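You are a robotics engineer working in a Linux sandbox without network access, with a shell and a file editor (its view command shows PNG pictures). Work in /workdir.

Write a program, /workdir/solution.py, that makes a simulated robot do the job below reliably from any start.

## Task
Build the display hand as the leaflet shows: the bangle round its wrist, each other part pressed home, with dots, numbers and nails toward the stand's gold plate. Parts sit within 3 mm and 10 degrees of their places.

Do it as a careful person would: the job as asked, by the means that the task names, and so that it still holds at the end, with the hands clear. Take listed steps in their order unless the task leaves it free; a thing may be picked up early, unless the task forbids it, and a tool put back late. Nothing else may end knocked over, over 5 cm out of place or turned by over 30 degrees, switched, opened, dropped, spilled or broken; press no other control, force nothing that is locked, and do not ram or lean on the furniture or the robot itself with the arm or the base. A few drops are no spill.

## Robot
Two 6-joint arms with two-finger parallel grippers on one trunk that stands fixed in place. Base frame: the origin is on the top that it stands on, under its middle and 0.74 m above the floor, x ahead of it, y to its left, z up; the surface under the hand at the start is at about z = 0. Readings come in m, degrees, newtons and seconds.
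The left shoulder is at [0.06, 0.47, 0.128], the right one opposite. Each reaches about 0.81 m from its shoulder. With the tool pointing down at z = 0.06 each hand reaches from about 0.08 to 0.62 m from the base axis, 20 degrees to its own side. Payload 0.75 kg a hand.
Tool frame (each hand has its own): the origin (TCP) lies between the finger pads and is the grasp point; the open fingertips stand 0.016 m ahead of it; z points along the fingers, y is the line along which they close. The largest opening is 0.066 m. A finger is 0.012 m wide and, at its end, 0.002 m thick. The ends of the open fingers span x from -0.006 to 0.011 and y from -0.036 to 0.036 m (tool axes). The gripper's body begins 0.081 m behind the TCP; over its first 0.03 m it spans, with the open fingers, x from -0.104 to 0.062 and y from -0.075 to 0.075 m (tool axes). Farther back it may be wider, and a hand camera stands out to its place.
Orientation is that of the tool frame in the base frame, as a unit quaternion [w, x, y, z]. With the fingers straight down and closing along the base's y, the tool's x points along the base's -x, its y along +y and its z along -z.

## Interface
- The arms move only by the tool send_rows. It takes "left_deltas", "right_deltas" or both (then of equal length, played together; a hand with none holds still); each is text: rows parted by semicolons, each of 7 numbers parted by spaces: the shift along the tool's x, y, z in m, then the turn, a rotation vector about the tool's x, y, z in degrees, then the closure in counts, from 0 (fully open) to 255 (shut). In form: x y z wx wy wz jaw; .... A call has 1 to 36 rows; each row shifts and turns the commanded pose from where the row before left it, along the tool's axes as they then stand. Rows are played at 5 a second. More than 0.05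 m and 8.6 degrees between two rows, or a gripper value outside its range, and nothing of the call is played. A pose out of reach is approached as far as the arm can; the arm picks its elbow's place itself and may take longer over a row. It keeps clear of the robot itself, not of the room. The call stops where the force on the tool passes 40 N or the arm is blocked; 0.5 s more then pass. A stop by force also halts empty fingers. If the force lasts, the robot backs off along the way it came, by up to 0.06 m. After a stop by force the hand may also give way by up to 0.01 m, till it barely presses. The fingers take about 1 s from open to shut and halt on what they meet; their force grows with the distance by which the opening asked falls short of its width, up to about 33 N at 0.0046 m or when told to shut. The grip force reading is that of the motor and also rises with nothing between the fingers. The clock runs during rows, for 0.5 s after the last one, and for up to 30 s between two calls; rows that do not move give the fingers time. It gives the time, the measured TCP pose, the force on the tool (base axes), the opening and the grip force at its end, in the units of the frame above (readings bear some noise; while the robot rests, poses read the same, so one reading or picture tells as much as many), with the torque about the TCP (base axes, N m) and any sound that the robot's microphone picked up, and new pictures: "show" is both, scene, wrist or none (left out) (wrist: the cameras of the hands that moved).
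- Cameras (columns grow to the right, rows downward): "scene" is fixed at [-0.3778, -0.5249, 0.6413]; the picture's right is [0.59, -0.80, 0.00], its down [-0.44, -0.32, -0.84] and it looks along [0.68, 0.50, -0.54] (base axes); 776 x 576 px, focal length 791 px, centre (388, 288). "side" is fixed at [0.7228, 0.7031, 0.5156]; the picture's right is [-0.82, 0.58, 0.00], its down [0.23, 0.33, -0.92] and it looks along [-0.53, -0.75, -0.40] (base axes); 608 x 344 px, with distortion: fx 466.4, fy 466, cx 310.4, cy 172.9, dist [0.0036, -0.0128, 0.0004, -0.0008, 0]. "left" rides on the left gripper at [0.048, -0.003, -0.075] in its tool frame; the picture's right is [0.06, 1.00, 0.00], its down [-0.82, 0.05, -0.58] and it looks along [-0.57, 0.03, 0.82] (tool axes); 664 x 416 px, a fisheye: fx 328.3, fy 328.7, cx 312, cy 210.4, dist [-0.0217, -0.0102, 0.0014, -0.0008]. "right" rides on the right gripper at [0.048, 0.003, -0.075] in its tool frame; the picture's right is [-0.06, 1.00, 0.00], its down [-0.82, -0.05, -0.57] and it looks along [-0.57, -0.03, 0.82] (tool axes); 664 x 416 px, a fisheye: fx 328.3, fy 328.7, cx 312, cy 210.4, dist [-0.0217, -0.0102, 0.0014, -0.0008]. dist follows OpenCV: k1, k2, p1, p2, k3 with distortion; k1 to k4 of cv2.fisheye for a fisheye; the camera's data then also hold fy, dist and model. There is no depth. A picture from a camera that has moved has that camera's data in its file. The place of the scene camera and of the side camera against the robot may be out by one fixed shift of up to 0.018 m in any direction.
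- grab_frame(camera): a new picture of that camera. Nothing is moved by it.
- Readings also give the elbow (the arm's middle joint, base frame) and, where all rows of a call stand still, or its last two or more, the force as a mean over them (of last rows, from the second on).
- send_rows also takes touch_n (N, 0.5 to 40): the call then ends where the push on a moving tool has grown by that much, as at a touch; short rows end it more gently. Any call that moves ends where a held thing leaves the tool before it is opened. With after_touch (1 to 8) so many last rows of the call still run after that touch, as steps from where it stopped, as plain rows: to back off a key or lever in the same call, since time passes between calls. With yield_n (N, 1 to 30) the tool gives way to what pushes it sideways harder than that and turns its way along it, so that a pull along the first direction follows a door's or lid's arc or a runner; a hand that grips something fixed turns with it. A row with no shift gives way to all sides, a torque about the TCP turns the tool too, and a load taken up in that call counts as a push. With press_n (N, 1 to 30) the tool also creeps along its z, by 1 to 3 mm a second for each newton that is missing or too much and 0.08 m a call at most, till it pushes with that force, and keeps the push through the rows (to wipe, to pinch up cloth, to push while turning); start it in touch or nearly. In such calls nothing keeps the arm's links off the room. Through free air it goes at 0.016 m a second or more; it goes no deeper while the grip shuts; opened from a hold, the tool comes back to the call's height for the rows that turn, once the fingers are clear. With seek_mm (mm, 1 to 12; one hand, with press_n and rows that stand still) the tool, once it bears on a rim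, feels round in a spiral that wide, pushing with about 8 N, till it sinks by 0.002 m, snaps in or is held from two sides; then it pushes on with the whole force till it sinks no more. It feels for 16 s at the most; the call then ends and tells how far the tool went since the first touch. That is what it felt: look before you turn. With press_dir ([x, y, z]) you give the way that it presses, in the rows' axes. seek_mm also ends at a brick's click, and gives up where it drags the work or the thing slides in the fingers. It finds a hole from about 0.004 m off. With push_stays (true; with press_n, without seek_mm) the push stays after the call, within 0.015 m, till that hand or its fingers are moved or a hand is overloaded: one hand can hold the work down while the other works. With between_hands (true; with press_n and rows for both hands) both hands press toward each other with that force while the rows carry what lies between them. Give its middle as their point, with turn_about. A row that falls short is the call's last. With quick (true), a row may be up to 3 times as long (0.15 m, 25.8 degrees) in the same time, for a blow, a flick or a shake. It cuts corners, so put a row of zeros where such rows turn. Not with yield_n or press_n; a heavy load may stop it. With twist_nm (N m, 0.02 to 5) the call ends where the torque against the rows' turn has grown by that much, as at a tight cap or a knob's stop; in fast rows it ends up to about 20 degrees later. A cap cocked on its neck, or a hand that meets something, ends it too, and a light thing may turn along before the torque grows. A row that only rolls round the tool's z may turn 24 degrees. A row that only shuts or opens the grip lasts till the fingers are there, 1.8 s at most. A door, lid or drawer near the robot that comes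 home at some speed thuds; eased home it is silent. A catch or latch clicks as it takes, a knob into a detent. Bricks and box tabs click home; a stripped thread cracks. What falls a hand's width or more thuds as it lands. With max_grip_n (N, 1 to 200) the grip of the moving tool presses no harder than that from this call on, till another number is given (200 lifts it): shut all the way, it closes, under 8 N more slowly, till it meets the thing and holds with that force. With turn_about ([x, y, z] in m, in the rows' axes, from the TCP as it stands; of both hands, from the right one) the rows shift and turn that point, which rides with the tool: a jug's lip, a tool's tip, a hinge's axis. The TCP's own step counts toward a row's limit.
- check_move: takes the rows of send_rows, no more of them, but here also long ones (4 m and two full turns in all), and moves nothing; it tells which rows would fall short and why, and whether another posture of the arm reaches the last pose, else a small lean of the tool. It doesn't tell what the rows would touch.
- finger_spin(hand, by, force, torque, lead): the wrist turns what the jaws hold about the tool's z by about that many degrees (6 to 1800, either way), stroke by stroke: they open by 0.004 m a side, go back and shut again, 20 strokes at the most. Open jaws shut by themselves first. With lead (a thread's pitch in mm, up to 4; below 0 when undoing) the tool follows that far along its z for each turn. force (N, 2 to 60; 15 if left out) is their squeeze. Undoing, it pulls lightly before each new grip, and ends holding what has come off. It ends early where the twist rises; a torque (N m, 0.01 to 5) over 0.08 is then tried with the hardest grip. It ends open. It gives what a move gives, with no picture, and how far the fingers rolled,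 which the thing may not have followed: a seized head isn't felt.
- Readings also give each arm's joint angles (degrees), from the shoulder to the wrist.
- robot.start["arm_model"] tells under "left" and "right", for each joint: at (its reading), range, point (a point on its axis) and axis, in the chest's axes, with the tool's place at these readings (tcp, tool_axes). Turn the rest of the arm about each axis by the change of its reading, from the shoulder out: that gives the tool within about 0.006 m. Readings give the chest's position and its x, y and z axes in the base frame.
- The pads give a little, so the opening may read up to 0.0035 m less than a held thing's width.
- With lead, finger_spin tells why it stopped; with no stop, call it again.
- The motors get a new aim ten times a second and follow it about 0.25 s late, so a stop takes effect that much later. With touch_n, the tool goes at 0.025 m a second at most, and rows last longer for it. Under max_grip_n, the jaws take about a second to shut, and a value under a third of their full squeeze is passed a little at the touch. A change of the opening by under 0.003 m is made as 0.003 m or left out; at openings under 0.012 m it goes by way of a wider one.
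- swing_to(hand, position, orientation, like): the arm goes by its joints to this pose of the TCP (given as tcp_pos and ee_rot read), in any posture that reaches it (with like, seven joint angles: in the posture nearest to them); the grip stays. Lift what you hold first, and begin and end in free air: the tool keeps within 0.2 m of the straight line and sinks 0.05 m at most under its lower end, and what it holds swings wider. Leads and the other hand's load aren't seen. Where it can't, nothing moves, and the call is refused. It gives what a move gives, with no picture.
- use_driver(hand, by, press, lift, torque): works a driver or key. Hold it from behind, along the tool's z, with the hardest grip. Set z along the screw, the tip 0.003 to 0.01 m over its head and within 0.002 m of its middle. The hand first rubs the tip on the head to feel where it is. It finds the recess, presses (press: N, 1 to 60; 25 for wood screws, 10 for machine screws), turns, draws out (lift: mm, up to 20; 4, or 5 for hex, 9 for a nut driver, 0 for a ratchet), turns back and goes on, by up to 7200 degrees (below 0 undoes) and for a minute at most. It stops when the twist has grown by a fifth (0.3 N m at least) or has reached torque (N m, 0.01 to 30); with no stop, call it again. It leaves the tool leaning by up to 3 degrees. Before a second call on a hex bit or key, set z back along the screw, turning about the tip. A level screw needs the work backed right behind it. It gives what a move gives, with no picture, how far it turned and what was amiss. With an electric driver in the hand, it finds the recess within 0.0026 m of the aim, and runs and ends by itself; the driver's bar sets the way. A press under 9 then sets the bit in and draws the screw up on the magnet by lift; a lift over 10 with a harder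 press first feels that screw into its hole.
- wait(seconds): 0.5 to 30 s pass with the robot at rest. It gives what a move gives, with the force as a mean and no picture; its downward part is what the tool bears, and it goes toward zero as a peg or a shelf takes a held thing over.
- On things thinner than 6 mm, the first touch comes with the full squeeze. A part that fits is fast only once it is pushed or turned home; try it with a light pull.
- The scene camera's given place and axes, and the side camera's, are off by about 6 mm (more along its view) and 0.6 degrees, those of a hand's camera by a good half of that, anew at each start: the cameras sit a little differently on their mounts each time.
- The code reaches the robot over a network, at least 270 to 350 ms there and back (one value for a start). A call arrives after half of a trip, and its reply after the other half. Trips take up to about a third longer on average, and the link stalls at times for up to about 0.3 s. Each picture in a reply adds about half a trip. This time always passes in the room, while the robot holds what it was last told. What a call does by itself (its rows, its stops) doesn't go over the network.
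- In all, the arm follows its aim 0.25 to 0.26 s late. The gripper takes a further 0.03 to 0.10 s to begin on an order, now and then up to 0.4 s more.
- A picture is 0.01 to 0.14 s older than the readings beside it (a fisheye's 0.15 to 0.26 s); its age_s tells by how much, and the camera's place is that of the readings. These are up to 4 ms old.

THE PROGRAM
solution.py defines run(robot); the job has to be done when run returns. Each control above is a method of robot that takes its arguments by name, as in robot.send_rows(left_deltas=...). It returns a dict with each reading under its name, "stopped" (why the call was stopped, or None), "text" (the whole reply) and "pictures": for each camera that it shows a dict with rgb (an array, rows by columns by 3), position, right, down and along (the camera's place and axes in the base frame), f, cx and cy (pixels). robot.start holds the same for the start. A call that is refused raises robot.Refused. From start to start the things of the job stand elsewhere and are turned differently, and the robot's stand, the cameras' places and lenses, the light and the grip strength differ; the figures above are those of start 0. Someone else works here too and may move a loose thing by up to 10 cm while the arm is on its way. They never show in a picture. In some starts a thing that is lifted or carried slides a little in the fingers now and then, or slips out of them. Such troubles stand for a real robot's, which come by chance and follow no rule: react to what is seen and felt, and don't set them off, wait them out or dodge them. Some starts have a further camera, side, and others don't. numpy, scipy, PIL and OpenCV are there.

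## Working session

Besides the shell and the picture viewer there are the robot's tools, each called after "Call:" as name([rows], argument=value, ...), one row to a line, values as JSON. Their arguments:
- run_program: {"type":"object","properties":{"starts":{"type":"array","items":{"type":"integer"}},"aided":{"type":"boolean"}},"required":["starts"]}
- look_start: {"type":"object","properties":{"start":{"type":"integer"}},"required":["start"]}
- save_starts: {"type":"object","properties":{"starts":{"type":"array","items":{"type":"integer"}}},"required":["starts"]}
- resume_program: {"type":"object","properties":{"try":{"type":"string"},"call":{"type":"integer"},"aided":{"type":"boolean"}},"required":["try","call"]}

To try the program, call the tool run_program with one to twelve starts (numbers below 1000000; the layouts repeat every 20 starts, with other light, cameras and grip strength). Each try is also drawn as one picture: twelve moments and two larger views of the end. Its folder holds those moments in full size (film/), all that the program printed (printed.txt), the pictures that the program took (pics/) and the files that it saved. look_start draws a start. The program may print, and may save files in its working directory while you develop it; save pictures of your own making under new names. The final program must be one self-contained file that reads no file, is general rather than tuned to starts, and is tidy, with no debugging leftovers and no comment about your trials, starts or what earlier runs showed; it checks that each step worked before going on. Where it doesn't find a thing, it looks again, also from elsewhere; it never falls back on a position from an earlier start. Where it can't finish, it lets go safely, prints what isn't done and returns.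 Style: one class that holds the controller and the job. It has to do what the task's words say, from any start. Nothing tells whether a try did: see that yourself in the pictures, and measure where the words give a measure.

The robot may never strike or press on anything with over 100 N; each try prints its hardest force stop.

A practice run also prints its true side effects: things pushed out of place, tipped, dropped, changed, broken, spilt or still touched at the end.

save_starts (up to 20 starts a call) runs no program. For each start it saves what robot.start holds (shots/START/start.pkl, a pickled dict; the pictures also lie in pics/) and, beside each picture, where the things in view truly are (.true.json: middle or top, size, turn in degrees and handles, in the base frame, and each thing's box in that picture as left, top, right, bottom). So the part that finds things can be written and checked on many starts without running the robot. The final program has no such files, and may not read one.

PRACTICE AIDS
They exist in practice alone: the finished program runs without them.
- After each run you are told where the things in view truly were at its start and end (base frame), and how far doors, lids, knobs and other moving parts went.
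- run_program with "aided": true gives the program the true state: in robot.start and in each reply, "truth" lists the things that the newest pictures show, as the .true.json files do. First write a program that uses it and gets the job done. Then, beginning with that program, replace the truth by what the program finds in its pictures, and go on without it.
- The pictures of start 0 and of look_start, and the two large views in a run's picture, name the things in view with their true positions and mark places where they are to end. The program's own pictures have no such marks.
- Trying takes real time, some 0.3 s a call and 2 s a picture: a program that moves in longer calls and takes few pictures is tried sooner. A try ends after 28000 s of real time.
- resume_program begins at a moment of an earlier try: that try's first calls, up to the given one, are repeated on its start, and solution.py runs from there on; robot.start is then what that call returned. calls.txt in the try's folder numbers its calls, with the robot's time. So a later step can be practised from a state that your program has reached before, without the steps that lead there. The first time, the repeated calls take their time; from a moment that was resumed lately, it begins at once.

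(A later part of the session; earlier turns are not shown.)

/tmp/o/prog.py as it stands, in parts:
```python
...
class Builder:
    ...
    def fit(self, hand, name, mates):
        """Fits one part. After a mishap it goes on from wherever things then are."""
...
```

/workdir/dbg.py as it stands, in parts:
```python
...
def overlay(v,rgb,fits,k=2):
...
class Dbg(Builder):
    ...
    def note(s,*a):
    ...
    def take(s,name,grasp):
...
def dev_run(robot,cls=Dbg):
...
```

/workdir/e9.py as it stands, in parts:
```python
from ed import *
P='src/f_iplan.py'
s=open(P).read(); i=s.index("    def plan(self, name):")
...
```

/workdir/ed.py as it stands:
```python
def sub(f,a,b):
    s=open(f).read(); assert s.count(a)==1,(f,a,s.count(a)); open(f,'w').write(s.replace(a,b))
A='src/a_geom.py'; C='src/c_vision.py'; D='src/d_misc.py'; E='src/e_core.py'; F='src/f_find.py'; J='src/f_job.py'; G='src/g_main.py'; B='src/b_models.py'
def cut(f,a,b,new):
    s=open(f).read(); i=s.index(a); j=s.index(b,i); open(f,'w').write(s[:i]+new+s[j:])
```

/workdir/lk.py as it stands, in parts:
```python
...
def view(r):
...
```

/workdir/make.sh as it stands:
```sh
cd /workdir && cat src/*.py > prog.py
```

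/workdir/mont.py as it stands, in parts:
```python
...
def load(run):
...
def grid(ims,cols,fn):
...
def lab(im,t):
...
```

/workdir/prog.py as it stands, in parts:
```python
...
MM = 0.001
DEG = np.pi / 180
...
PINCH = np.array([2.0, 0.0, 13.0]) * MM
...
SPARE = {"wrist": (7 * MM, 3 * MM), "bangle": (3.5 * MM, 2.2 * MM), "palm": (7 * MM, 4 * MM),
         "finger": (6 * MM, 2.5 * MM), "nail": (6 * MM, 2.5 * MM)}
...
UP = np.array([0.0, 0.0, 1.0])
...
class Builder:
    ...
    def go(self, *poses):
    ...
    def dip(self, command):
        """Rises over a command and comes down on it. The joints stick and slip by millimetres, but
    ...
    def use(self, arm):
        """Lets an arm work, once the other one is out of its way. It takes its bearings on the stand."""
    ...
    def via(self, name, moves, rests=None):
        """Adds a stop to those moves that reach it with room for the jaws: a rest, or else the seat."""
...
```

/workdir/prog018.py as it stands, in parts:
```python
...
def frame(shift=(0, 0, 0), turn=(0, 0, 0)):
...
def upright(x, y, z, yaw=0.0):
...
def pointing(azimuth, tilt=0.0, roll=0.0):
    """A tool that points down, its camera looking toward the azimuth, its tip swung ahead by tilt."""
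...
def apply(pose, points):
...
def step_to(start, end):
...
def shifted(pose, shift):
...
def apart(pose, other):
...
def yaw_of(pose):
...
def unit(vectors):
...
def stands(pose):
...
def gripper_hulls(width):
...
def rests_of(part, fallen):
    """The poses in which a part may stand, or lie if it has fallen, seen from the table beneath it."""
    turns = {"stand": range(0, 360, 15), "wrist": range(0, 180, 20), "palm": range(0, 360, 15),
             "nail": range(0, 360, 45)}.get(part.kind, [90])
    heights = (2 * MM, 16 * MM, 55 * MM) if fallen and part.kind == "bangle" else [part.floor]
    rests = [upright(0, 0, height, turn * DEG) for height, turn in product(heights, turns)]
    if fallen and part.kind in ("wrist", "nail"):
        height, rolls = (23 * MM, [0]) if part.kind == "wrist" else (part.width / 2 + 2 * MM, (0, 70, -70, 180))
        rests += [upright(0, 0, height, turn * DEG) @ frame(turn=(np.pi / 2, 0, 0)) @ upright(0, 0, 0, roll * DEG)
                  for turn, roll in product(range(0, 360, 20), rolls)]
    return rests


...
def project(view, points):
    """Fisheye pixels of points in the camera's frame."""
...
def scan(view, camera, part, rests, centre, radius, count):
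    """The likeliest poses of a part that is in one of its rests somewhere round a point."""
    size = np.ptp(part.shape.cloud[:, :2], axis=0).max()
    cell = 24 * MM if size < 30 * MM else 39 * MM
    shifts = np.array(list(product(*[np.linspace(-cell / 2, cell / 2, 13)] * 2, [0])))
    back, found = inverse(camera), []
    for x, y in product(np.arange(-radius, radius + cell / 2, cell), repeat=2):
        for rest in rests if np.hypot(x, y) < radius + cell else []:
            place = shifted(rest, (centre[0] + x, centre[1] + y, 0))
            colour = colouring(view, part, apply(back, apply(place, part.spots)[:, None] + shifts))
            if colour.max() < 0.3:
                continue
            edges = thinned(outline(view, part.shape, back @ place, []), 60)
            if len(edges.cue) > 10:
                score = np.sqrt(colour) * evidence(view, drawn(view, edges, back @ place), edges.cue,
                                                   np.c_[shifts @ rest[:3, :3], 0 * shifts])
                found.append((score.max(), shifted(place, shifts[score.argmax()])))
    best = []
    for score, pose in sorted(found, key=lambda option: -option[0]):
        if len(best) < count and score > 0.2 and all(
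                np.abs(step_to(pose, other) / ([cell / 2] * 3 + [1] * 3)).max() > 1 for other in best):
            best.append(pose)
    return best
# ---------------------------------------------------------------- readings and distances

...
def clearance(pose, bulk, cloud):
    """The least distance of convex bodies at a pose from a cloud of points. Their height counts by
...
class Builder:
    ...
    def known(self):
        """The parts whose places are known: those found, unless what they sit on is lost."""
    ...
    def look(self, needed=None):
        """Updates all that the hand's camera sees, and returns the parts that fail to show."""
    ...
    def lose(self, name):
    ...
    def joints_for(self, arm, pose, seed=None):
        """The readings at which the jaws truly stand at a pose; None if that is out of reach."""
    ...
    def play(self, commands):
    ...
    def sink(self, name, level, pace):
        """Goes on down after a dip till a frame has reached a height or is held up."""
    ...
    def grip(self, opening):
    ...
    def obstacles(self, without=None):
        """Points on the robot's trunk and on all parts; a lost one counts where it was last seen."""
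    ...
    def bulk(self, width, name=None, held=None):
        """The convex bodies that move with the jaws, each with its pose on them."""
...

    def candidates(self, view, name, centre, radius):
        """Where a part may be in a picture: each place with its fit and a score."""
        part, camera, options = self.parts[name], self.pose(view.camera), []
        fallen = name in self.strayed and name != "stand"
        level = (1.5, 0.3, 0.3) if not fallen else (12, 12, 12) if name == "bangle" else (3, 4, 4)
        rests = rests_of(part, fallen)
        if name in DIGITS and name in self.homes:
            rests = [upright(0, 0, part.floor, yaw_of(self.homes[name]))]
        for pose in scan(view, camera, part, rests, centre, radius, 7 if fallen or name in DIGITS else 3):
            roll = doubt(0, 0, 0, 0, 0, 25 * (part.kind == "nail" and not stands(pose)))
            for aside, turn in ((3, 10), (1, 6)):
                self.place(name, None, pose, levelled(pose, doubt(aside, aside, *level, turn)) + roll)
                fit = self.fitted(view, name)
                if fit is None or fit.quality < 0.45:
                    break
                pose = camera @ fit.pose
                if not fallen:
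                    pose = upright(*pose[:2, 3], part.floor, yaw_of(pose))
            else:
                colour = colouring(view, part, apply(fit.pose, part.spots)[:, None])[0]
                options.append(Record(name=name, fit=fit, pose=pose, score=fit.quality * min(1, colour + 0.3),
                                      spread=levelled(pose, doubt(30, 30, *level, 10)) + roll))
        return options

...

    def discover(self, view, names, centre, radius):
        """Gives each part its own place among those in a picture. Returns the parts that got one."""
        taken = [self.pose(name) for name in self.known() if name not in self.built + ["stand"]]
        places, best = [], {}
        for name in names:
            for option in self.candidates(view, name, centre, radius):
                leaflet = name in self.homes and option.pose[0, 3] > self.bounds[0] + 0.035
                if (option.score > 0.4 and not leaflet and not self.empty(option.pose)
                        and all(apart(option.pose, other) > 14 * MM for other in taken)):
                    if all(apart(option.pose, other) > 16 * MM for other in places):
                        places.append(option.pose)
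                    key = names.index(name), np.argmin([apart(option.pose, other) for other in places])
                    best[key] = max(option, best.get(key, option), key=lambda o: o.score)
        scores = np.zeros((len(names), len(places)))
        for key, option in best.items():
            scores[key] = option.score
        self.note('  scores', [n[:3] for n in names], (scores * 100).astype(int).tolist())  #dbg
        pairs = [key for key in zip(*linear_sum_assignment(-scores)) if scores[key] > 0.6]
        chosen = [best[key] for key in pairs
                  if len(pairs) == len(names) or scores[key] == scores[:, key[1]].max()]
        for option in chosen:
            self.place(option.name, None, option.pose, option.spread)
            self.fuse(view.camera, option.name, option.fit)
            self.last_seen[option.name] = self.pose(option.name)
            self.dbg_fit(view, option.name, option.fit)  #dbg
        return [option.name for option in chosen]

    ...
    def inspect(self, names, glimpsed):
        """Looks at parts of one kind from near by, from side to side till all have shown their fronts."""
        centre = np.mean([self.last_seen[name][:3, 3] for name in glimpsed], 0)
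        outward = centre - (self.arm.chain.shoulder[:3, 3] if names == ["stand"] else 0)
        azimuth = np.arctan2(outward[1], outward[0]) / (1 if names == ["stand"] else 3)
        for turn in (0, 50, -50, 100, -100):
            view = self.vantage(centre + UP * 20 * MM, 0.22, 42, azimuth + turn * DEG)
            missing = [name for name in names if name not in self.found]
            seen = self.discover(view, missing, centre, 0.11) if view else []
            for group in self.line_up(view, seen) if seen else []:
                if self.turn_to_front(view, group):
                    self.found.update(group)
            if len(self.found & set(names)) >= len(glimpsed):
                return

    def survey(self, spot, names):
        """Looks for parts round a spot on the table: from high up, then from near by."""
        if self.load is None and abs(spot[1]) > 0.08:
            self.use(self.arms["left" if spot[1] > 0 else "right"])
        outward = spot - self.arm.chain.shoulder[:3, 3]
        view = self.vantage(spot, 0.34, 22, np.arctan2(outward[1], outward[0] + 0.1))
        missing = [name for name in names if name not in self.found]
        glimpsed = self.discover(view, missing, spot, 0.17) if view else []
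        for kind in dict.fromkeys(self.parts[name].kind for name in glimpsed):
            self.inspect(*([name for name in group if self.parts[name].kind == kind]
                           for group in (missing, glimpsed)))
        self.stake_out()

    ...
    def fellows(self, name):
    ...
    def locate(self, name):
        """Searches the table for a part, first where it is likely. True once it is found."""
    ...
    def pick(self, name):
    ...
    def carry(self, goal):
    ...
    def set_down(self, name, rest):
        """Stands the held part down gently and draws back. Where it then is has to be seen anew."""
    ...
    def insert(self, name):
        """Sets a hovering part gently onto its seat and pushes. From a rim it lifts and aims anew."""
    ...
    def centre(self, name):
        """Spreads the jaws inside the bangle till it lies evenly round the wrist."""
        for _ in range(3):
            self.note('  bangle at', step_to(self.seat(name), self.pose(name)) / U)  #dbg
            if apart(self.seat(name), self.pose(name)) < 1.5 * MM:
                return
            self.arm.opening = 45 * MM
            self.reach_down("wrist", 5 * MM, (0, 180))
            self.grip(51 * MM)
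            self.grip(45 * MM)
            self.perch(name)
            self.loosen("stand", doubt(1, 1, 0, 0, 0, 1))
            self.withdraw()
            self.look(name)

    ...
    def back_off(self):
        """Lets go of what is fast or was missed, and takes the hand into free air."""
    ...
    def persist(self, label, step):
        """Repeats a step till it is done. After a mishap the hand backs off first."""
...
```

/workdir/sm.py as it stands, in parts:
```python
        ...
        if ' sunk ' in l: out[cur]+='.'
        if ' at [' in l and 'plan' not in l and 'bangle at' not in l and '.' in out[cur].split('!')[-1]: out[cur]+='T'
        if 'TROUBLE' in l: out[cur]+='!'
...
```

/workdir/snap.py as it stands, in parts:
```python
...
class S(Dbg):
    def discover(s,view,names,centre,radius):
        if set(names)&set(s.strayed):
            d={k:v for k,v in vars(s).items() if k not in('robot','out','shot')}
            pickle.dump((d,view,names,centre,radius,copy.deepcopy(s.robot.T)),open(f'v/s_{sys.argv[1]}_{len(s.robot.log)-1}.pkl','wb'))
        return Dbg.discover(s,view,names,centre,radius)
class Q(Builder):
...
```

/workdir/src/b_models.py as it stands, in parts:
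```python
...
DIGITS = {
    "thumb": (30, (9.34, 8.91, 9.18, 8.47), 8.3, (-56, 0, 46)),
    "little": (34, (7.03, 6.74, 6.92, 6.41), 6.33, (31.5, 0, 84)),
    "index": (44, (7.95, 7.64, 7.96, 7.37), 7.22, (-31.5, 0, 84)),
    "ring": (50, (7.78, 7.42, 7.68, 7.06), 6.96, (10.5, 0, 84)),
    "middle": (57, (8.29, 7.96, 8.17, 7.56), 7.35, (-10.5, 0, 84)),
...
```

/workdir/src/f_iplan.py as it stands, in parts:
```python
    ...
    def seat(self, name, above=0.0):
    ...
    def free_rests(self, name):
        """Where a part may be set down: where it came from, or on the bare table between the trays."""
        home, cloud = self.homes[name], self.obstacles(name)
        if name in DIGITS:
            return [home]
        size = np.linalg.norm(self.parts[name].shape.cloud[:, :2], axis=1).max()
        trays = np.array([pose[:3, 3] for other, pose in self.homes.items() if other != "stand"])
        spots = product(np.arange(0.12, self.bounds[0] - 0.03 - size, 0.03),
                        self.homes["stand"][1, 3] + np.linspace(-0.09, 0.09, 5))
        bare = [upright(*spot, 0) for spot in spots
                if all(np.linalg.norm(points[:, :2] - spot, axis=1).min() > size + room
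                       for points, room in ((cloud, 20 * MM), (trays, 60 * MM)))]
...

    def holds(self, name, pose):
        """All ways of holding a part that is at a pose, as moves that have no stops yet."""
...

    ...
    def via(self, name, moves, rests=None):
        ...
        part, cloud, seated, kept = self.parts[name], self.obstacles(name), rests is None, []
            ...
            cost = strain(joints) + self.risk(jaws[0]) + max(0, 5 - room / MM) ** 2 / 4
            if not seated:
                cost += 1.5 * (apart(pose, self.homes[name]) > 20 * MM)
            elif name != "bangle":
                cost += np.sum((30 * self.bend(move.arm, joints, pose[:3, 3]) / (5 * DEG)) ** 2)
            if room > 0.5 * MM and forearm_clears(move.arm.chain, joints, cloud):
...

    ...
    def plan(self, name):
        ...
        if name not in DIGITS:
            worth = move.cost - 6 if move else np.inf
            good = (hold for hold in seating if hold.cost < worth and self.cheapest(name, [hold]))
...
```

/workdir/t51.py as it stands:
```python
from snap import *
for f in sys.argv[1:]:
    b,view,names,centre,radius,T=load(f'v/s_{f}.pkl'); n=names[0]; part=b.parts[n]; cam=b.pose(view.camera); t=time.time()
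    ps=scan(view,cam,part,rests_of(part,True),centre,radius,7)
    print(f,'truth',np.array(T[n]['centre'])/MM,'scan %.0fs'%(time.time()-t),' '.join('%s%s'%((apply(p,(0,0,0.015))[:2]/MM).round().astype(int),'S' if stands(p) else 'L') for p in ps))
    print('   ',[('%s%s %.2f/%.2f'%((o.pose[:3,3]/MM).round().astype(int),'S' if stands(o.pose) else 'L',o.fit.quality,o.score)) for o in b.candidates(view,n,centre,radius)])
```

```bash
cd /workdir && cat > e10.py <<'EOF'
from ed import *
P='src/f_iplan.py'
cut(P,'        """Where a part may be set down','    def holds(','''        """Where a part may be set down: on a tray clear of its pegs, or on the table between the trays.
        A finger can only stand in its own hole."""
        if name in DIGITS:
            return [self.homes[name]]
        trays = np.array([home[:2, 3] for other, home in self.homes.items() if other != "stand"])
        size = np.linalg.norm(self.parts[name].shape.cloud[:, :2], axis=1).max()
        table = np.array(list(product(np.arange(0.12, self.bounds[0] - 0.03 - size, 0.03),
                                      self.homes["stand"][1, 3] + np.linspace(-0.09, 0.09, 5))))
        spots = [apply(self.homes[other], (0, 35 * MM * other.endswith("nail"), 0)) for other in self.fellows(name)
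                 if other in self.homes and other not in ("palm", *DIGITS)]
        spots += [np.r_[spot, 0] for spot in table[cdist(table, trays).min(1) > size + 60 * MM]]
        cloud = self.obstacles(name)[:, :2]
        return [upright(*spot, turn * DEG) for spot in spots if cdist([spot[:2]], cloud).min() > size + 12 * MM
                for turn in range(0, 360, 45)]

''')
sub(P,'''            if not seated:
                cost += 1.5 * (apart(pose, self.homes[name]) > 20 * MM)
            elif name != "bangle":
''','''            if not seated:
                cost += 1.5 * (apart(pose, self.pose("stand")) < 0.15)
            elif name != "bangle":
''')
sub(P,"worth = move.cost - 6 if","worth = move.cost - 10 if")
sub(J,'''        for _ in range(3):
            self.note('  bangle at\'''','''        for within in (1.1 * MM, 1.6 * MM, 2 * MM):
            self.note('  bangle at\'''')
sub(J,"            if apart(self.seat(name), self.pose(name)) < 1.5 * MM:","            if np.all(np.abs(step_to(self.seat(name), self.pose(name))[1:3]) < (within, 2 * MM)):")
cut(C,"    best = []\n    for score, pose in sorted(found","    return best",'''    best = []
    for score, pose in sorted(found, key=lambda option: -option[0]):
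        near = [step_to(pose, other) / ([cell / 2] * 3 + [1] * 3) for other in best if apart(pose, other) < size + cell]
        if len(best) < count and score > 0.2 and all(np.abs(step).max() > 1 for step in near) and (
                len(near) < 4 or len(rests) == 1):
            best.append(pose)
''')
sub(F,'''        for pose in scan(view, camera, part, rests, centre, radius, 7 if fallen or name in DIGITS else 3):
''','''        count = 7 if name in DIGITS else 12 if fallen else 3
        for pose in scan(self.unexplained(view), camera, part, rests, centre, radius, count):
''')
sub(F,"    def candidates(self",'''    def unexplained(self, view):
        """A view with the known parts left out, but for those that another may lie on or in."""
        hidden = view.hidden.copy()
        for name in set(self.known()) - {"stand", "bangle"}:
            pixels = project(view, apply(self.pose(name, view.camera), self.parts[name].shape.cloud))
            cv2.fillConvexPoly(hidden, cv2.convexHull(pixels.round().astype(np.int32)), 1)
        return Record(**{**vars(view), "hidden": hidden})

    def candidates(self''')
cut(B,'    if fallen and part.kind in ("wrist", "nail"):','    return rests','''    lying = {"wrist": (23, 90, [0]), "palm": (22, 96, [0, 180]), "nail": (9.5, 90, [0, 70, -70, 180])}
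    if fallen and part.kind in lying:
        height, pitch, rolls = lying[part.kind]
        rests += [upright(0, 0, height * MM, turn * DEG) @ frame(turn=(pitch * DEG, 0, 0))
                  @ upright(0, 0, 0, roll * DEG) for turn, roll in product(range(0, 360, 15), rolls)]
''')
EOF
python3 e10.py && sh make.sh && sed -i 's/ps=scan(view,cam,part,rests_of(part,True),centre,radius,7)/ps=[]/' t51.py && python3 t51.py 18_317_40 18_317_43 18_404_616 18_404_660 18_404_735 18_318_147 18_318_150 18_318_156 18_318_159 | cut -c1-260
```

```text
18_317_40 truth [280. 169.  32.] scan 0s 
    ['[285 265   5]S 0.49/0.31', '[288 169   5]S 0.64/0.50']
18_317_43 truth [280. 169.  32.] scan 0s 
    ['[288 169   4]S 0.57/0.42']
18_404_616 truth [ 321. -155.   12.] scan 0s 
    ['[ 307 -145   10]L 0.71/0.61', '[ 308 -143   10]L 0.93/0.92', '[ 307 -144   10]L 0.95/0.94']
18_404_660 truth [ 292. -111.   16.] scan 0s 
    ['[ 296 -124    9]L 0.78/0.78', '[ 296 -124    9]L 0.80/0.79', '[ 294 -124   10]L 0.79/0.79']
18_404_735 truth [ 275. -116.   12.] scan 0s 
    ['[ 293 -119   10]L 0.94/0.94', '[ 292 -120   11]L 0.88/0.88', '[ 292 -120   10]L 0.79/0.79']
18_318_147 truth [261. 195.  23.] scan 0s 
    ['[286 228  23]L 0.77/0.77', '[286 228  24]L 0.51/0.51']
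18_318_150 truth [261. 195.  23.] scan 0s 
    ['[286 228  24]L 0.79/0.79', '[286 229  24]L 0.56/0.56']
18_318_156 truth [261. 195.  23.] scan 0s 
    ['[286 229  25]L 0.71/0.68', '[153  27  27]L 0.55/0.39']
18_318_159 truth [261. 195.  23.] scan 0s 
    ['[287 227  22]L 0.68/0.68', '[340 417   8]S 0.48/0.39']
```

```bash
cd /workdir && cat > e11.py <<'EOF'
from ed import *
sub(F,"def discover(self, view, names, centre, radius):","def discover(self, view, names, centre, radius, least):")
sub(F,"if scores[key] > 0.6]","if scores[key] > least]")
sub(F,"centre, 0.11) if view","centre, 0.11, 0.6) if view")
sub(F,"spot, 0.17) if view","spot, 0.17, 0.6 if names == [\"stand\"] else 0.49) if view")
EOF
python3 e11.py && sh make.sh && sed -i 's/centre,radius):$/centre,radius,least):/; s/Dbg.discover(s,view,names,centre,radius)/Dbg.discover(s,view,names,centre,radius,least)/' snap.py && cat > t52.py <<'EOF'
from snap import *
from mont import *
ims=[]
for f in '147','156','159','162','165','173':
    b,view,names,centre,radius,T=load(f'v/s_18_318_{f}.pkl')
    o=max(b.candidates(view,'palm',np.array([.28,.22,0]),.04),key=lambda o:o.score,default=None)
    if o is None or o.score<.6: continue
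    sh=b.parts['palm'].shape; im=overlay(view,view.rgb.astype(np.uint8),[(sh,o.fit.pose,o.fit,[])],3)
    c=(project(view,apply(o.fit.pose,(-.01,0,.04)))*3).astype(int); im=cv2.copyMakeBorder(im,210,210,210,210,0)[c[1]:c[1]+420,c[0]:c[0]+420]; ims.append(lab(im,f)); print(f,o.pose[2,:3]*100)
grid(ims[:3],3,'v/m.png')
EOF
python3 t52.py
```

```text
Traceback (most recent call last):
  File "/workdir/t52.py", line 5, in <module>
    b,view,names,centre,radius,T=load(f'v/s_18_318_{f}.pkl')
                                 ~~~~^^^^^^^^^^^^^^^^^^^^^^^
  File "/workdir/mont.py", line 4, in load
    a=str(run).split('_'); d=glob.glob(f'/workdir/runs/{int(a[0]):03d}_'+('start'+a[1] if len(a)>1 else '*'))[0]
                                                        ~~~^^^^^^
ValueError: invalid literal for int() with base 10: 'v/s'
```

View /workdir/v/m.png

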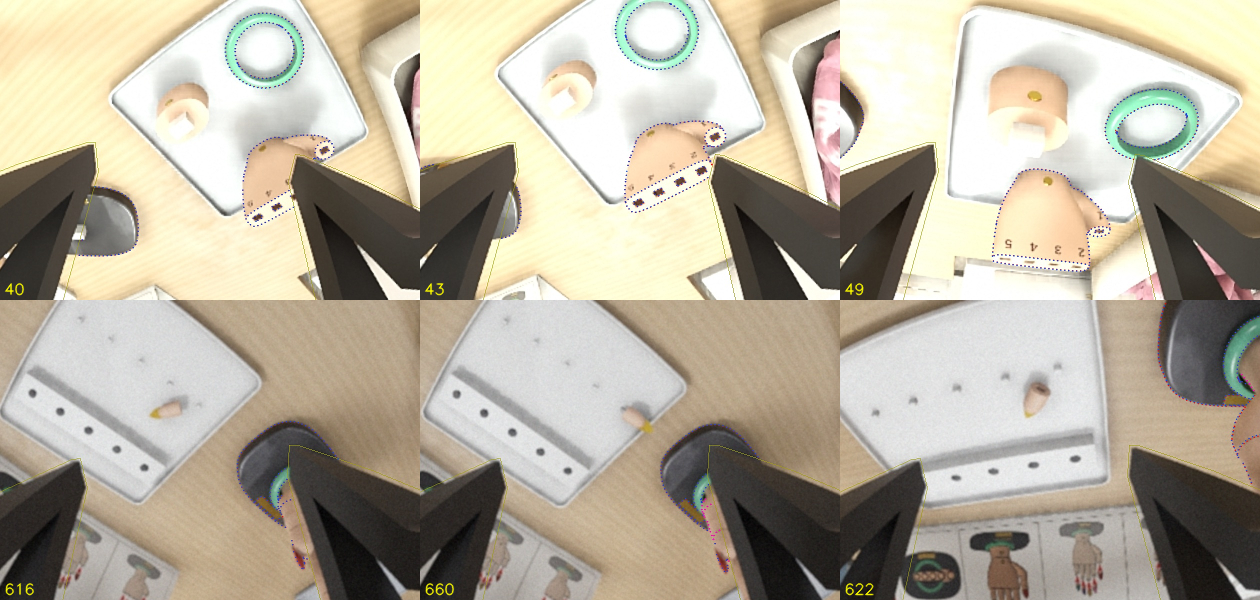

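```bash
cd /workdir && sed -i 's/^from mont import \*/from mont import lab,grid/' t52.py && python3 t52.py
```

```text
147 [ 6.2 99.8 -0.7]
156 [ 3.8 99.9 -1.1]
159 [ 4.5 99.9  0.9]
165 [ 4.3 99.9 -0.2]
```

View /workdir/v/m.png

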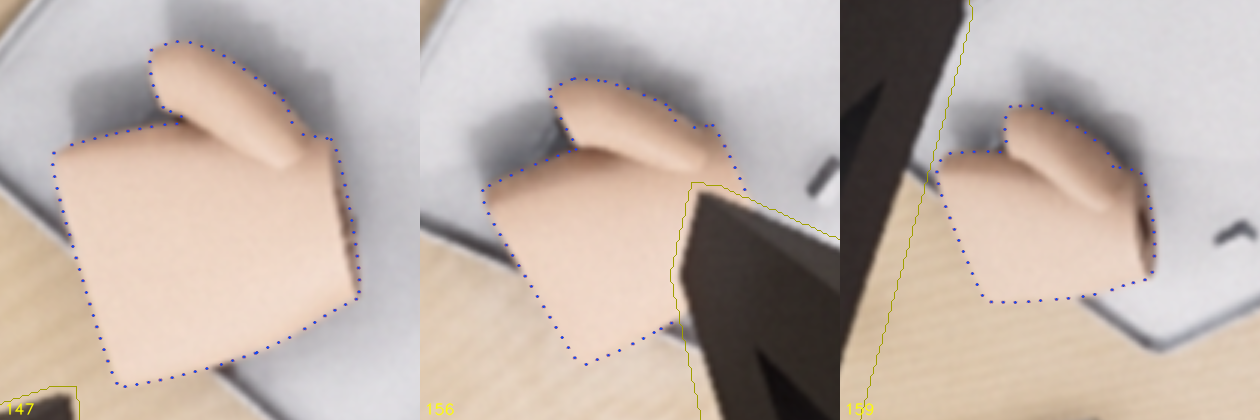

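```bash
cd /workdir && cat > x1.py <<'EOF'
from dbg import *
class X(Dbg):
    def tr(s,tag):
        s.look(); t=s.robot.T['palm']; s.note('T',tag,{k:t[k] for k in t if k in('centre','yaw','tilt','foot_top_z')},'w %.1f'%(s.arm.width/MM),'est up',s.pose('palm')[2,:3]*100)
    def flat(s):
        s.pick('palm'); spot=(0.2,0.12,0.004)
        for a in range(0,360,30):
            rest=upright(*spot,a*DEG)@frame((0,0,0.012),(32*DEG,0,0))
            if s.via('palm',[Record(**{**vars(s.move),'stops':[]})],[rest]) and rest[1,2]<-.3: break
        s.set_down('palm',rest); s.back_off(); s.locate('palm')
    def build(s):
        s.use(s.arms['left']); s.locate('stand')
        for n in 'wrist','bangle': s.persist(n,partial(s.advance,n))
        s.flat()
        prog.SPARE['palm']=(4*MM,4*MM)
        for kind in 'A','C','W':
          try:
            s.locate('palm'); here=s.pose('palm'); up=np.sign(here[2,1]); G=[]
            if stands(here): s.flat(); here=s.pose('palm'); up=np.sign(here[2,1])
            for tilt in (98,-98) if kind=='A' else (72,-72,80,-80,90,-90) if kind=='C' else (90,-90):
                if kind=='A': G.append((frame((0,0,4*MM))@pointing(up*np.pi/2+np.pi*(tilt>0),tilt*DEG)@frame(-PINCH),58*MM))
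                if kind=='C': G.append((frame(np.array((-54.5,0,44.5))*MM)@pointing(up*132*DEG+np.pi*(tilt>0),tilt*DEG)@frame(-PINCH),24*MM))
                if kind=='W': G.append((frame(np.array((-54,0,31))*MM,(0,-70*DEG,0))@pointing(up*np.pi/2+np.pi*(tilt>0),tilt*DEG)@frame(-PINCH),30*MM))
            ms=s.via('palm',[Record(arm=a,grasp=g,width=w,cost=k*.3+(a is not s.arm),stops=[]) for k,(g,w) in enumerate(G) for a in s.arms.values()],[here])
            s.note('KIND',kind,[(m.arm.hand,round(m.cost,1)) for m in ms],[round(clearance(here@g,s.bulk(w+8*MM),apply(here,s.parts['palm'].shape.cloud))/MM,1) for g,w in G])
            if not ms: continue
            s.move=ms[0]; s.use(s.move.arm); s.take('palm',s.move.grasp); s.tr('gripped'); p=s.pose(s.arm.jaws)
            s.go(shifted(p,UP*0.05)); s.tr('lifted'); s.play([s.arm.asked]*15); s.tr('later')
            s.go(shifted(p,UP*0.004)); s.lose('palm'); s.grip(s.move.width+8*MM); s.back_off()
          except RuntimeError as e: s.note('TROUBLE',e); s.back_off()
EOF
cat > solution.py <<'EOF'
import sys; sys.path.insert(0,'/workdir')
from x1 import *
def run(robot): dev_run(robot,X)
EOF
```

```text
(no output)
```

Call:
run_program(starts=[404,509], aided=true)

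```text
start 404: the program ran to its end; ended at 429 s after 195 calls; force stops 0; side effects: none; picture: runs/019_start404/film.png
truly, at the start (base frame, m): hand stand middle [0.285, 0.019, 0.017], turned 87.0 degrees; jade bangle middle [0.28, 0.364, 0.01], turned -86.0 degrees; wrist piece middle [0.288, 0.264, 0.032], turned -86.0 degrees; palm piece middle [0.389, 0.324, 0.046], turned -86.0 degrees; thumb piece middle [0.385, -0.242, 0.031], turned -90.0 degrees; index finger piece middle [0.384, -0.131, 0.038], turned -90.0 degrees; middle finger piece middle [0.385, -0.279, 0.044], turned -90.0 degrees; ring finger piece middle [0.385, -0.168, 0.041], turned -90.0 degrees; little finger piece middle [0.385, -0.205, 0.033], turned -90.0 degrees; red nail tip middle [0.294, -0.168, 0.021], turned -90.0 degrees; pink nail tip middle [0.295, -0.279, 0.021], turned -90.0 degrees; gold nail tip middle [0.294, -0.131, 0.021], turned -90.0 degrees; purple nail tip middle [0.294, -0.205, 0.021], turned -90.0 degrees; teal nail tip middle [0.295, -0.242, 0.021], turned -90.0 degrees; grey hand part tray middle [0.329, 0.32, 0.006], turned -86.0 degrees; white finger tray middle [0.335, -0.205, 0.009], turned -90.0 degrees
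truly, at the end (base frame, m): hand stand middle [0.285, 0.019, 0.017], turned 87.0 degrees; jade bangle middle [0.284, 0.02, 0.024], turned 178.0 degrees; wrist piece middle [0.284, 0.019, 0.046], turned 87.0 degrees; palm piece middle [0.165, 0.016, 0.015], turned -30.0 degrees; thumb piece middle [0.385, -0.242, 0.031], turned -90.0 degrees; index finger piece middle [0.384, -0.131, 0.038], turned -90.0 degrees; middle finger piece middle [0.385, -0.279, 0.044], turned -90.0 degrees; ring finger piece middle [0.385, -0.168, 0.041], turned -90.0 degrees; little finger piece middle [0.385, -0.205, 0.033], turned -90.0 degrees; red nail tip middle [0.294, -0.168, 0.021], turned -90.0 degrees; pink nail tip middle [0.295, -0.279, 0.021], turned -90.0 degrees; gold nail tip middle [0.294, -0.131, 0.021], turned -90.0 degrees; purple nail tip middle [0.294, -0.205, 0.021], turned -90.0 degrees; teal nail tip middle [0.295, -0.242, 0.021], turned -90.0 degrees; white finger tray middle [0.335, -0.205, 0.009], turned -90.0 degrees; grey hand part tray middle [0.328, 0.32, 0.006], turned -86.0 degrees
wrist: it slipped out of the jaws

start 509: the program ran to its end; ended at 236 s after 117 calls; force stops 0; side effects: none; picture: runs/019_start509/film.png
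truly, at the start (base frame, m): hand stand middle [0.288, 0.046, 0.017], turned 129.0 degrees; jade bangle middle [0.278, 0.365, 0.01], turned -100.0 degrees; wrist piece middle [0.261, 0.266, 0.032], turned -100.0 degrees; palm piece middle [0.373, 0.299, 0.046], turned -100.0 degrees; thumb piece middle [0.368, -0.229, 0.031], turned -85.0 degrees; index finger piece middle [0.359, -0.119, 0.038], turned -85.0 degrees; middle finger piece middle [0.371, -0.266, 0.044], turned -85.0 degrees; ring finger piece middle [0.362, -0.156, 0.041], turned -85.0 degrees; little finger piece middle [0.365, -0.192, 0.033], turned -85.0 degrees; red nail tip middle [0.272, -0.163, 0.021], turned -85.0 degrees; pink nail tip middle [0.281, -0.274, 0.021], turned -85.0 degrees; gold nail tip middle [0.268, -0.127, 0.021], turned -85.0 degrees; purple nail tip middle [0.275, -0.2, 0.021], turned -85.0 degrees; teal nail tip middle [0.278, -0.237, 0.021], turned -85.0 degrees; white finger tray middle [0.315, -0.197, 0.009], turned -85.0 degrees; display hand leaflet middle [0.587, -0.081, 0.133], turned -102.0 degrees
truly, at the end (base frame, m): hand stand middle [0.288, 0.046, 0.017], turned 129.0 degrees; jade bangle middle [0.288, 0.046, 0.024], turned 116.0 degrees; wrist piece middle [0.287, 0.046, 0.046], turned 131.0 degrees; palm piece middle [0.372, 0.298, 0.046], turned -101.0 degrees; thumb piece middle [0.368, -0.229, 0.031], turned -85.0 degrees; index finger piece middle [0.359, -0.119, 0.038], turned -85.0 degrees; middle finger piece middle [0.371, -0.266, 0.044], turned -85.0 degrees; ring finger piece middle [0.362, -0.156, 0.041], turned -85.0 degrees; little finger piece middle [0.365, -0.192, 0.033], turned -85.0 degrees; red nail tip middle [0.272, -0.163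, 0.021], turned -85.0 degrees; pink nail tip middle [0.281, -0.274, 0.021], turned -85.0 degrees; gold nail tip middle [0.268, -0.127, 0.021], turned -85.0 degrees; purple nail tip middle [0.275, -0.2, 0.021], turned -85.0 degrees; teal nail tip middle [0.278, -0.237, 0.021], turned -85.0 degrees; grey hand part tray middle [0.312, 0.309, 0.006], turned -99.0 degrees; white finger tray middle [0.315, -0.197, 0.009], turned -85.0 degrees
Traceback (most recent call last):
  File "/workdir/dbg.py", line 69, in dev_run
    try: b.build()
         ~~~~~~~^^
  File "/workdir/x1.py", line 14, in build
    s.flat()
    ~~~~~~^^
  File "/workdir/x1.py", line 6, in flat
    s.pick('palm'); spot=(0.2,0.12,0.004)
    ~~~~~~^^^^^^^^
  File "/workdir/prog.py", line 1634, in pick
    self.go(lifted, *self.outside(lifted))
    ~~~~~~~^^^^^^^^^^^^^^^^^^^^^^^^^^^^^^^
  File "/workdir/prog.py", line 1071, in go
    self.drive(self.line(poses))
    ~~~~~~~~~~^^^^^^^^^^^^^^^^^^
  File "/workdir/prog.py", line 1042, in drive
    self.play(commands)
    ~~~~~~~~~^^^^^^^^^^
  File "/workdir/prog.py", line 1049, in play
    if not self.send(list(commands) + [commands[-1]]):
           ~~~~~~~~~^^^^^^^^^^^^^^^^^^^^^^^^^^^^^^^^^
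  File "/workdir/prog.py", line 1026, in send
    self.take_in(reply)
    ~~~~~~~~~~~~^^^^^^^
  File "/workdir/prog.py", line 977, in take_in
    raise RuntimeError("it slipped out of the jaws")
RuntimeError: it slipped out of the jaws
```

```bash
cd /workdir && grep -E 'KIND|\] T |TROUBLE|gripped|down|plan|left the' runs/019_start404/notes.txt | tr -s ' ' | cut -c1-190; grep -B2 'left the' runs/019_start509/notes.txt | tr -s ' '| cut -c1-150
```

```text
[22 47] plan wrist cost 1.08 risk 0.0 0.0 left at [-2. 0. 58.5] z [-0. 0. -1.] y [-0. -1. 0.] q [ 64. 32.7 71. 0.4 75.2 -29.8]
[32 70] gripped 11.0 want 12.3 F [ 1.7 -1.1 4.7] [-0.1 0.4 -0.5 -0.5 0.7 0.1]
[33 72] ! stopped in row 5 (left hand): the held thing left the tool; the commanded pose is now the None F [-0.2 -0.9 0.9] w 0.0
[33 72] TROUBLE wrist it slipped out of the jaws
[44 98] plan wrist cost 1.08 risk 0.0 0.0 left at [-2. 0. 58.5] z [-0. 0. -1.] y [-0. -1. 0.] q [ 64. 32.7 71.1 0.4 75.1 -29.8]
[54 122] gripped 11.0 want 12.3 F [1. 0.3 4.7] [-0.2 0.7 0.1 0.3 0.1 0.8]
[87 177] plan bangle cost 1.98 risk 0.0 0.0 left at [-0.6 38.3 20.1] z [-0.1 -0.3 -0.9] y [-0. -0.9 0.3] q [ 74.6 24.7 95.4 -21.8 48.6 -7.7]
[96 196] gripped 7.6 want 8.7 F [ 0.4 -0.9 3.8] [-0.1 -1.5 0.2 0.3 -0.3 0.2]
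[124 242] plan palm cost 0.99 risk 0.0 0.0 left at [-2. 0. 85.] z [-0. 0. -1.] y [-0. -1. 0.] q [ 63.9 31.1 60.9 0.7 87.3 -30.4]
[135 269] gripped 23.0 want 24.0 F [ 0.1 -0.5 2.4] [ 0.1 0.5 0.2 -0.4 0.4 -0. ]
[152 308] down [ 0.2 -2.5 -5.3 0.1 0.3 0.1] F [ 0.5 -1.7 1.1]
[163 347] KIND A [('left', np.float64(1.5)), ('left', np.float64(2.2)), ('right', np.float64(3.0))] [np.float64(-0.2), np.float64(1.3)]
[172 374] gripped 0.0 want 58.0 F [-0.6 -0.6 1.4] [-0.1 0.3 0.4 -0.2 0.3 0.1]
[172 374] TROUBLE the jaws missed it
[182 401] KIND C [] [np.float64(-12.9), np.float64(-4.9), np.float64(-6.0), np.float64(-0.4), np.float64(-0.1), np.float64(-0.1)]
[182 401] KIND W [('left', np.float64(1.9)), ('right', np.float64(3.0))] [np.float64(-0.5), np.float64(-1.2)]
[192 423] gripped 22.7 want 30.0 F [ 0.3 -1. 5.2] [ 0.7 -0.8 1.4 -0. -0.2 0.2]
[192 423] TROUBLE the jaws missed it
[115 232] at [ 0. 0.3 -0.6 -0.1 0.3 -0.3] q [ 29.8 7. 108.5 -0.9 66.7 113.8]
[116 234] gripped 23.1 want 24.0 F [ 0. -0.4 2.6] [ 0.1 0.3 -0.2 -0.1 0.3 -0.3]
[117 236] ! stopped in row 6 (left hand): the held thing left the tool; the commanded pose is now the None F [ 2.7 -1.4 1.3] w 0.0
```

```bash
cd /workdir && cat > x1.py <<'EOF'
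from dbg import *
def lean2(part, pose, grasp):
    if grasp[2, 2] < -0.73 or not stands(pose): return pose
    lean = frame(turn=28 * DEG * unit(np.cross((0, 0, 1), grasp[:3, 2])))
    return pose @ shifted(lean, (0, 0, -apply(lean, part.shape.cloud)[:, 2].min()))
prog.leaning=lean2
class X(Dbg):
    def tr(s,tag):
        s.look(); t=s.robot.T['palm']; s.note('T',tag,[t[k] for k in t if k in('centre','yaw','tilt','foot_top_z')],'w %.1f'%(s.arm.width/MM),'est up',s.pose('palm')[2,:3]*100)
    def grip(s,o):
        if o==0: s.tr('before')
        Dbg.grip(s,o)
        if o==0:
            s.tr('gripped')
            if s.arm.width>12*MM: s.move.width=s.arm.width
    def flat(s):
        s.pick('palm'); spot=(0.2,0.15,0.004)
        for a in s.rng.permutation(12)*30:
            rest=upright(*spot,a*DEG)@frame((0,0.05,0.012),(32*DEG,0,0))
            if s.via('palm',[Record(**{**vars(s.move),'stops':[]})],[rest]): break
        s.set_down('palm',rest); s.back_off(); s.locate('palm')
    def build(s):
        s.rng=np.random.default_rng(int(os.getcwd()[-3:])); s.use(s.arms['left']); s.locate('stand')
        prog.SPARE['palm']=(4*MM,4*MM)
        for kind,par in ('C',(135,44.5)),('W',(-51,-70)),('C',(130,42)),('W',(-49,-60)),('C',(130,44.5)),('W',(-51,-80)),('C',(126,41)):
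          try:
            s.locate('palm')
            if stands(s.pose('palm')): s.flat()
            here=s.pose('palm'); up=np.sign(here[2,1]); G=[]
            if kind=='C': G=[(frame(np.array((-54.5,0,par[1]))*MM)@pointing(up*par[0]*DEG,-90*DEG)@frame(-PINCH),24*MM)]
            else: G=[(frame(np.array((par[0]-3,0,31))*MM,(0,par[1]*DEG,0))@pointing(up*np.pi/2+np.pi*(tilt>0),tilt*DEG)@frame(-PINCH),33*MM) for tilt in(90,-90)]
            for h in gripper_hulls(32*MM): h.floor=0
            H=[Record(arm=a,grasp=g,width=w,cost=a is not s.arm,stops=[]) for g,w in G for a in s.arms.values()]
            rests=[upright(0.2,0.15,0,a*DEG) for a in range(0,360,30)] if kind=='C' else [upright(0.2,0.15,0,a*DEG)@upright(*-apply(here,(0,0,.04))[:2],0)@here for a in(100,-100)]
            ms=s.via('palm',s.via('palm',H,rests),[here])
            s.note('KIND',kind,par,'x dir %.0f'%(yaw_of(here)/DEG),[(m.arm.hand,'%.1f'%m.cost) for m in ms[:2]],len(s.via('palm',H,rests)),len(s.via('palm',H,[here])),[s.joints_for(h.arm,here@h.grasp) for h in H[:2]],'room %.1f'%(clearance(here@G[0][0],s.bulk(32*MM),s.obstacles('palm'))/MM))
            if not ms: continue
            s.move=ms[0]; s.use(s.move.arm); s.take('palm',s.move.grasp); p=s.pose(s.arm.jaws)
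            s.go(shifted(p,UP*0.06)); s.tr('lifted'); rest=s.move.stops[1].pose
            s.carry(shifted(rest,UP*0.03)); s.tr('carried'); s.dip(s.arm.asked); s.sink('palm',rest[2,3]-0.03,4*MM); s.tr('down')
            s.lose('palm'); s.grip(s.move.width+10*MM); s.back_off(); s.tr('left')
          except RuntimeError as e:
            s.note('TROUBLE',e)
            if s.load: s.lose('palm'); s.grip(0.05)
            s.back_off()
EOF
cat > x1.sh <<'EOF'
for d in runs/$1_*; do echo $d; grep -E 'KIND|\] T |TROUBLE|left the' $d/notes.txt | sed 's/array//g; s/^\[\([0-9]*\) [0-9]*\]/\1/' | tr -s ' ' | cut -c1-170; done
EOF
```

```text
(no output)
```

Call:
run_program(starts=[404], aided=true)

```text
start 404: the program ran to its end; ended at 1080 s after 271 calls; force stops 0; side effects: none; picture: runs/020_start404/film.png
truly, at the start (base frame, m): hand stand middle [0.285, 0.019, 0.017], turned 87.0 degrees; jade bangle middle [0.28, 0.364, 0.01], turned -86.0 degrees; wrist piece middle [0.288, 0.264, 0.032], turned -86.0 degrees; palm piece middle [0.389, 0.324, 0.046], turned -86.0 degrees; thumb piece middle [0.385, -0.242, 0.031], turned -90.0 degrees; index finger piece middle [0.384, -0.131, 0.038], turned -90.0 degrees; middle finger piece middle [0.385, -0.279, 0.044], turned -90.0 degrees; ring finger piece middle [0.385, -0.168, 0.041], turned -90.0 degrees; little finger piece middle [0.385, -0.205, 0.033], turned -90.0 degrees; red nail tip middle [0.294, -0.168, 0.021], turned -90.0 degrees; pink nail tip middle [0.295, -0.279, 0.021], turned -90.0 degrees; gold nail tip middle [0.294, -0.131, 0.021], turned -90.0 degrees; purple nail tip middle [0.294, -0.205, 0.021], turned -90.0 degrees; teal nail tip middle [0.295, -0.242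, 0.021], turned -90.0 degrees; grey hand part tray middle [0.329, 0.32, 0.006], turned -86.0 degrees; white finger tray middle [0.335, -0.205, 0.009], turned -90.0 degrees
truly, at the end (base frame, m): hand stand middle [0.285, 0.019, 0.017], turned 87.0 degrees; jade bangle middle [0.28, 0.364, 0.01], turned -86.0 degrees; wrist piece middle [0.288, 0.264, 0.032], turned -86.0 degrees; palm piece middle [0.197, 0.146, 0.015], turned -62.0 degrees; thumb piece middle [0.385, -0.242, 0.031], turned -90.0 degrees; index finger piece middle [0.384, -0.131, 0.038], turned -90.0 degrees; middle finger piece middle [0.385, -0.279, 0.044], turned -90.0 degrees; ring finger piece middle [0.385, -0.168, 0.041], turned -90.0 degrees; little finger piece middle [0.385, -0.205, 0.033], turned -90.0 degrees; red nail tip middle [0.294, -0.168, 0.021], turned -90.0 degrees; pink nail tip middle [0.295, -0.279, 0.021], turned -90.0 degrees; gold nail tip middle [0.294, -0.131, 0.021], turned -90.0 degrees; purple nail tip middle [0.294, -0.205, 0.021], turned -90.0 degrees; teal nail tip middle [0.295, -0.242, 0.021], turned -90.0 degrees; grey hand part tray middle [0.329, 0.32, 0.006], turned -86.0 degrees; white finger tray middle [0.335, -0.205, 0.009], turned -90.0 degrees
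```

```bash
cd /workdir && sh x1.sh 020
```

```text
runs/020_start404
32 T before [[0.389, 0.324, 0.046], -86.0, 0, [0.004, 0.088]] w 32.0 est up [ 0.1 -0.2 100. ]
34 T gripped [[0.388, 0.324, 0.046], -86.0, 0, [0.004, 0.088]] w 23.2 est up [ 0.1 -0.2 100. ]
64 KIND C (135, 44.5) x dir -50 [] 3 0 [([ 1.6, -0.1, 2.7, -1.7, 0.6, -2.5]), None] room 0.7
64 KIND W (-51, -70) x dir -50 [('left', '0.4'), ('left', '0.5')] 4 2 [([ 1.3, 0.1, 2.2, -0.1, 0.9, -2.3]), None] room 6.6
75 T before [[0.194, 0.146, 0.015], -51.0, 97, [-0.008, 0.039]] w 41.0 est up [ 1.2 99.3 -11.8]
77 T gripped [[0.195, 0.148, 0.015], -56.0, 97, [-0.009, 0.039]] w 23.2 est up [ 0.9 99.3 -11.8]
77 TROUBLE the jaws missed it
88 KIND C (130, 42) x dir -57 [] 2 0 [([ 1.5, -0.1, 2.7, -1.8, 0.4, -2.6]), None] room -0.0
88 KIND W (-49, -60) x dir -57 [('left', '0.4'), ('left', '0.5')] 4 2 [([ 1.3, 0. , 2.2, -0.1, 0.8, -2.3]), None] room 5.6
100 T before [[0.197, 0.143, 0.015], -57.0, 97, [-0.008, 0.039]] w 41.0 est up [ 1. 99.3 -11.8]
102 T gripped [[0.197, 0.147, 0.015], -64.0, 97, [-0.009, 0.039]] w 22.0 est up [ 1.1 99.3 -11.6]
102 TROUBLE the jaws missed it
169 T before [[0.197, 0.146, 0.015], -62.0, 97, [-0.008, 0.039]] w 32.0 est up [ 0. 0. 100.]
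171 T gripped [[0.197, 0.146, 0.015], -62.0, 97, [-0.008, 0.039]] w 0.0 est up [ 0. 0. 100.]
171 TROUBLE the jaws missed it
213 KIND W (-51, -80) x dir -15 [] 5 0 [([-1.1, -0.3, 2.7, 0.1, 0.9, 1.5]), None] room 7.0
256 KIND C (126, 41) x dir 180 [('left', '3.8'), ('left', '4.8')] 2 1 [([ 0.6, -0.1, 2.6, 0.5, 1.1, -1.3]), None] room 2.2
266 T before [[0.197, 0.146, 0.015], -62.0, 97, [-0.008, 0.039]] w 31.9 est up [ 0. 99.5 -10.5]
268 T gripped [[0.197, 0.146, 0.015], -62.0, 97, [-0.008, 0.039]] w 0.0 est up [ 0. 99.5 -10.5]
268 TROUBLE the jaws missed it
```

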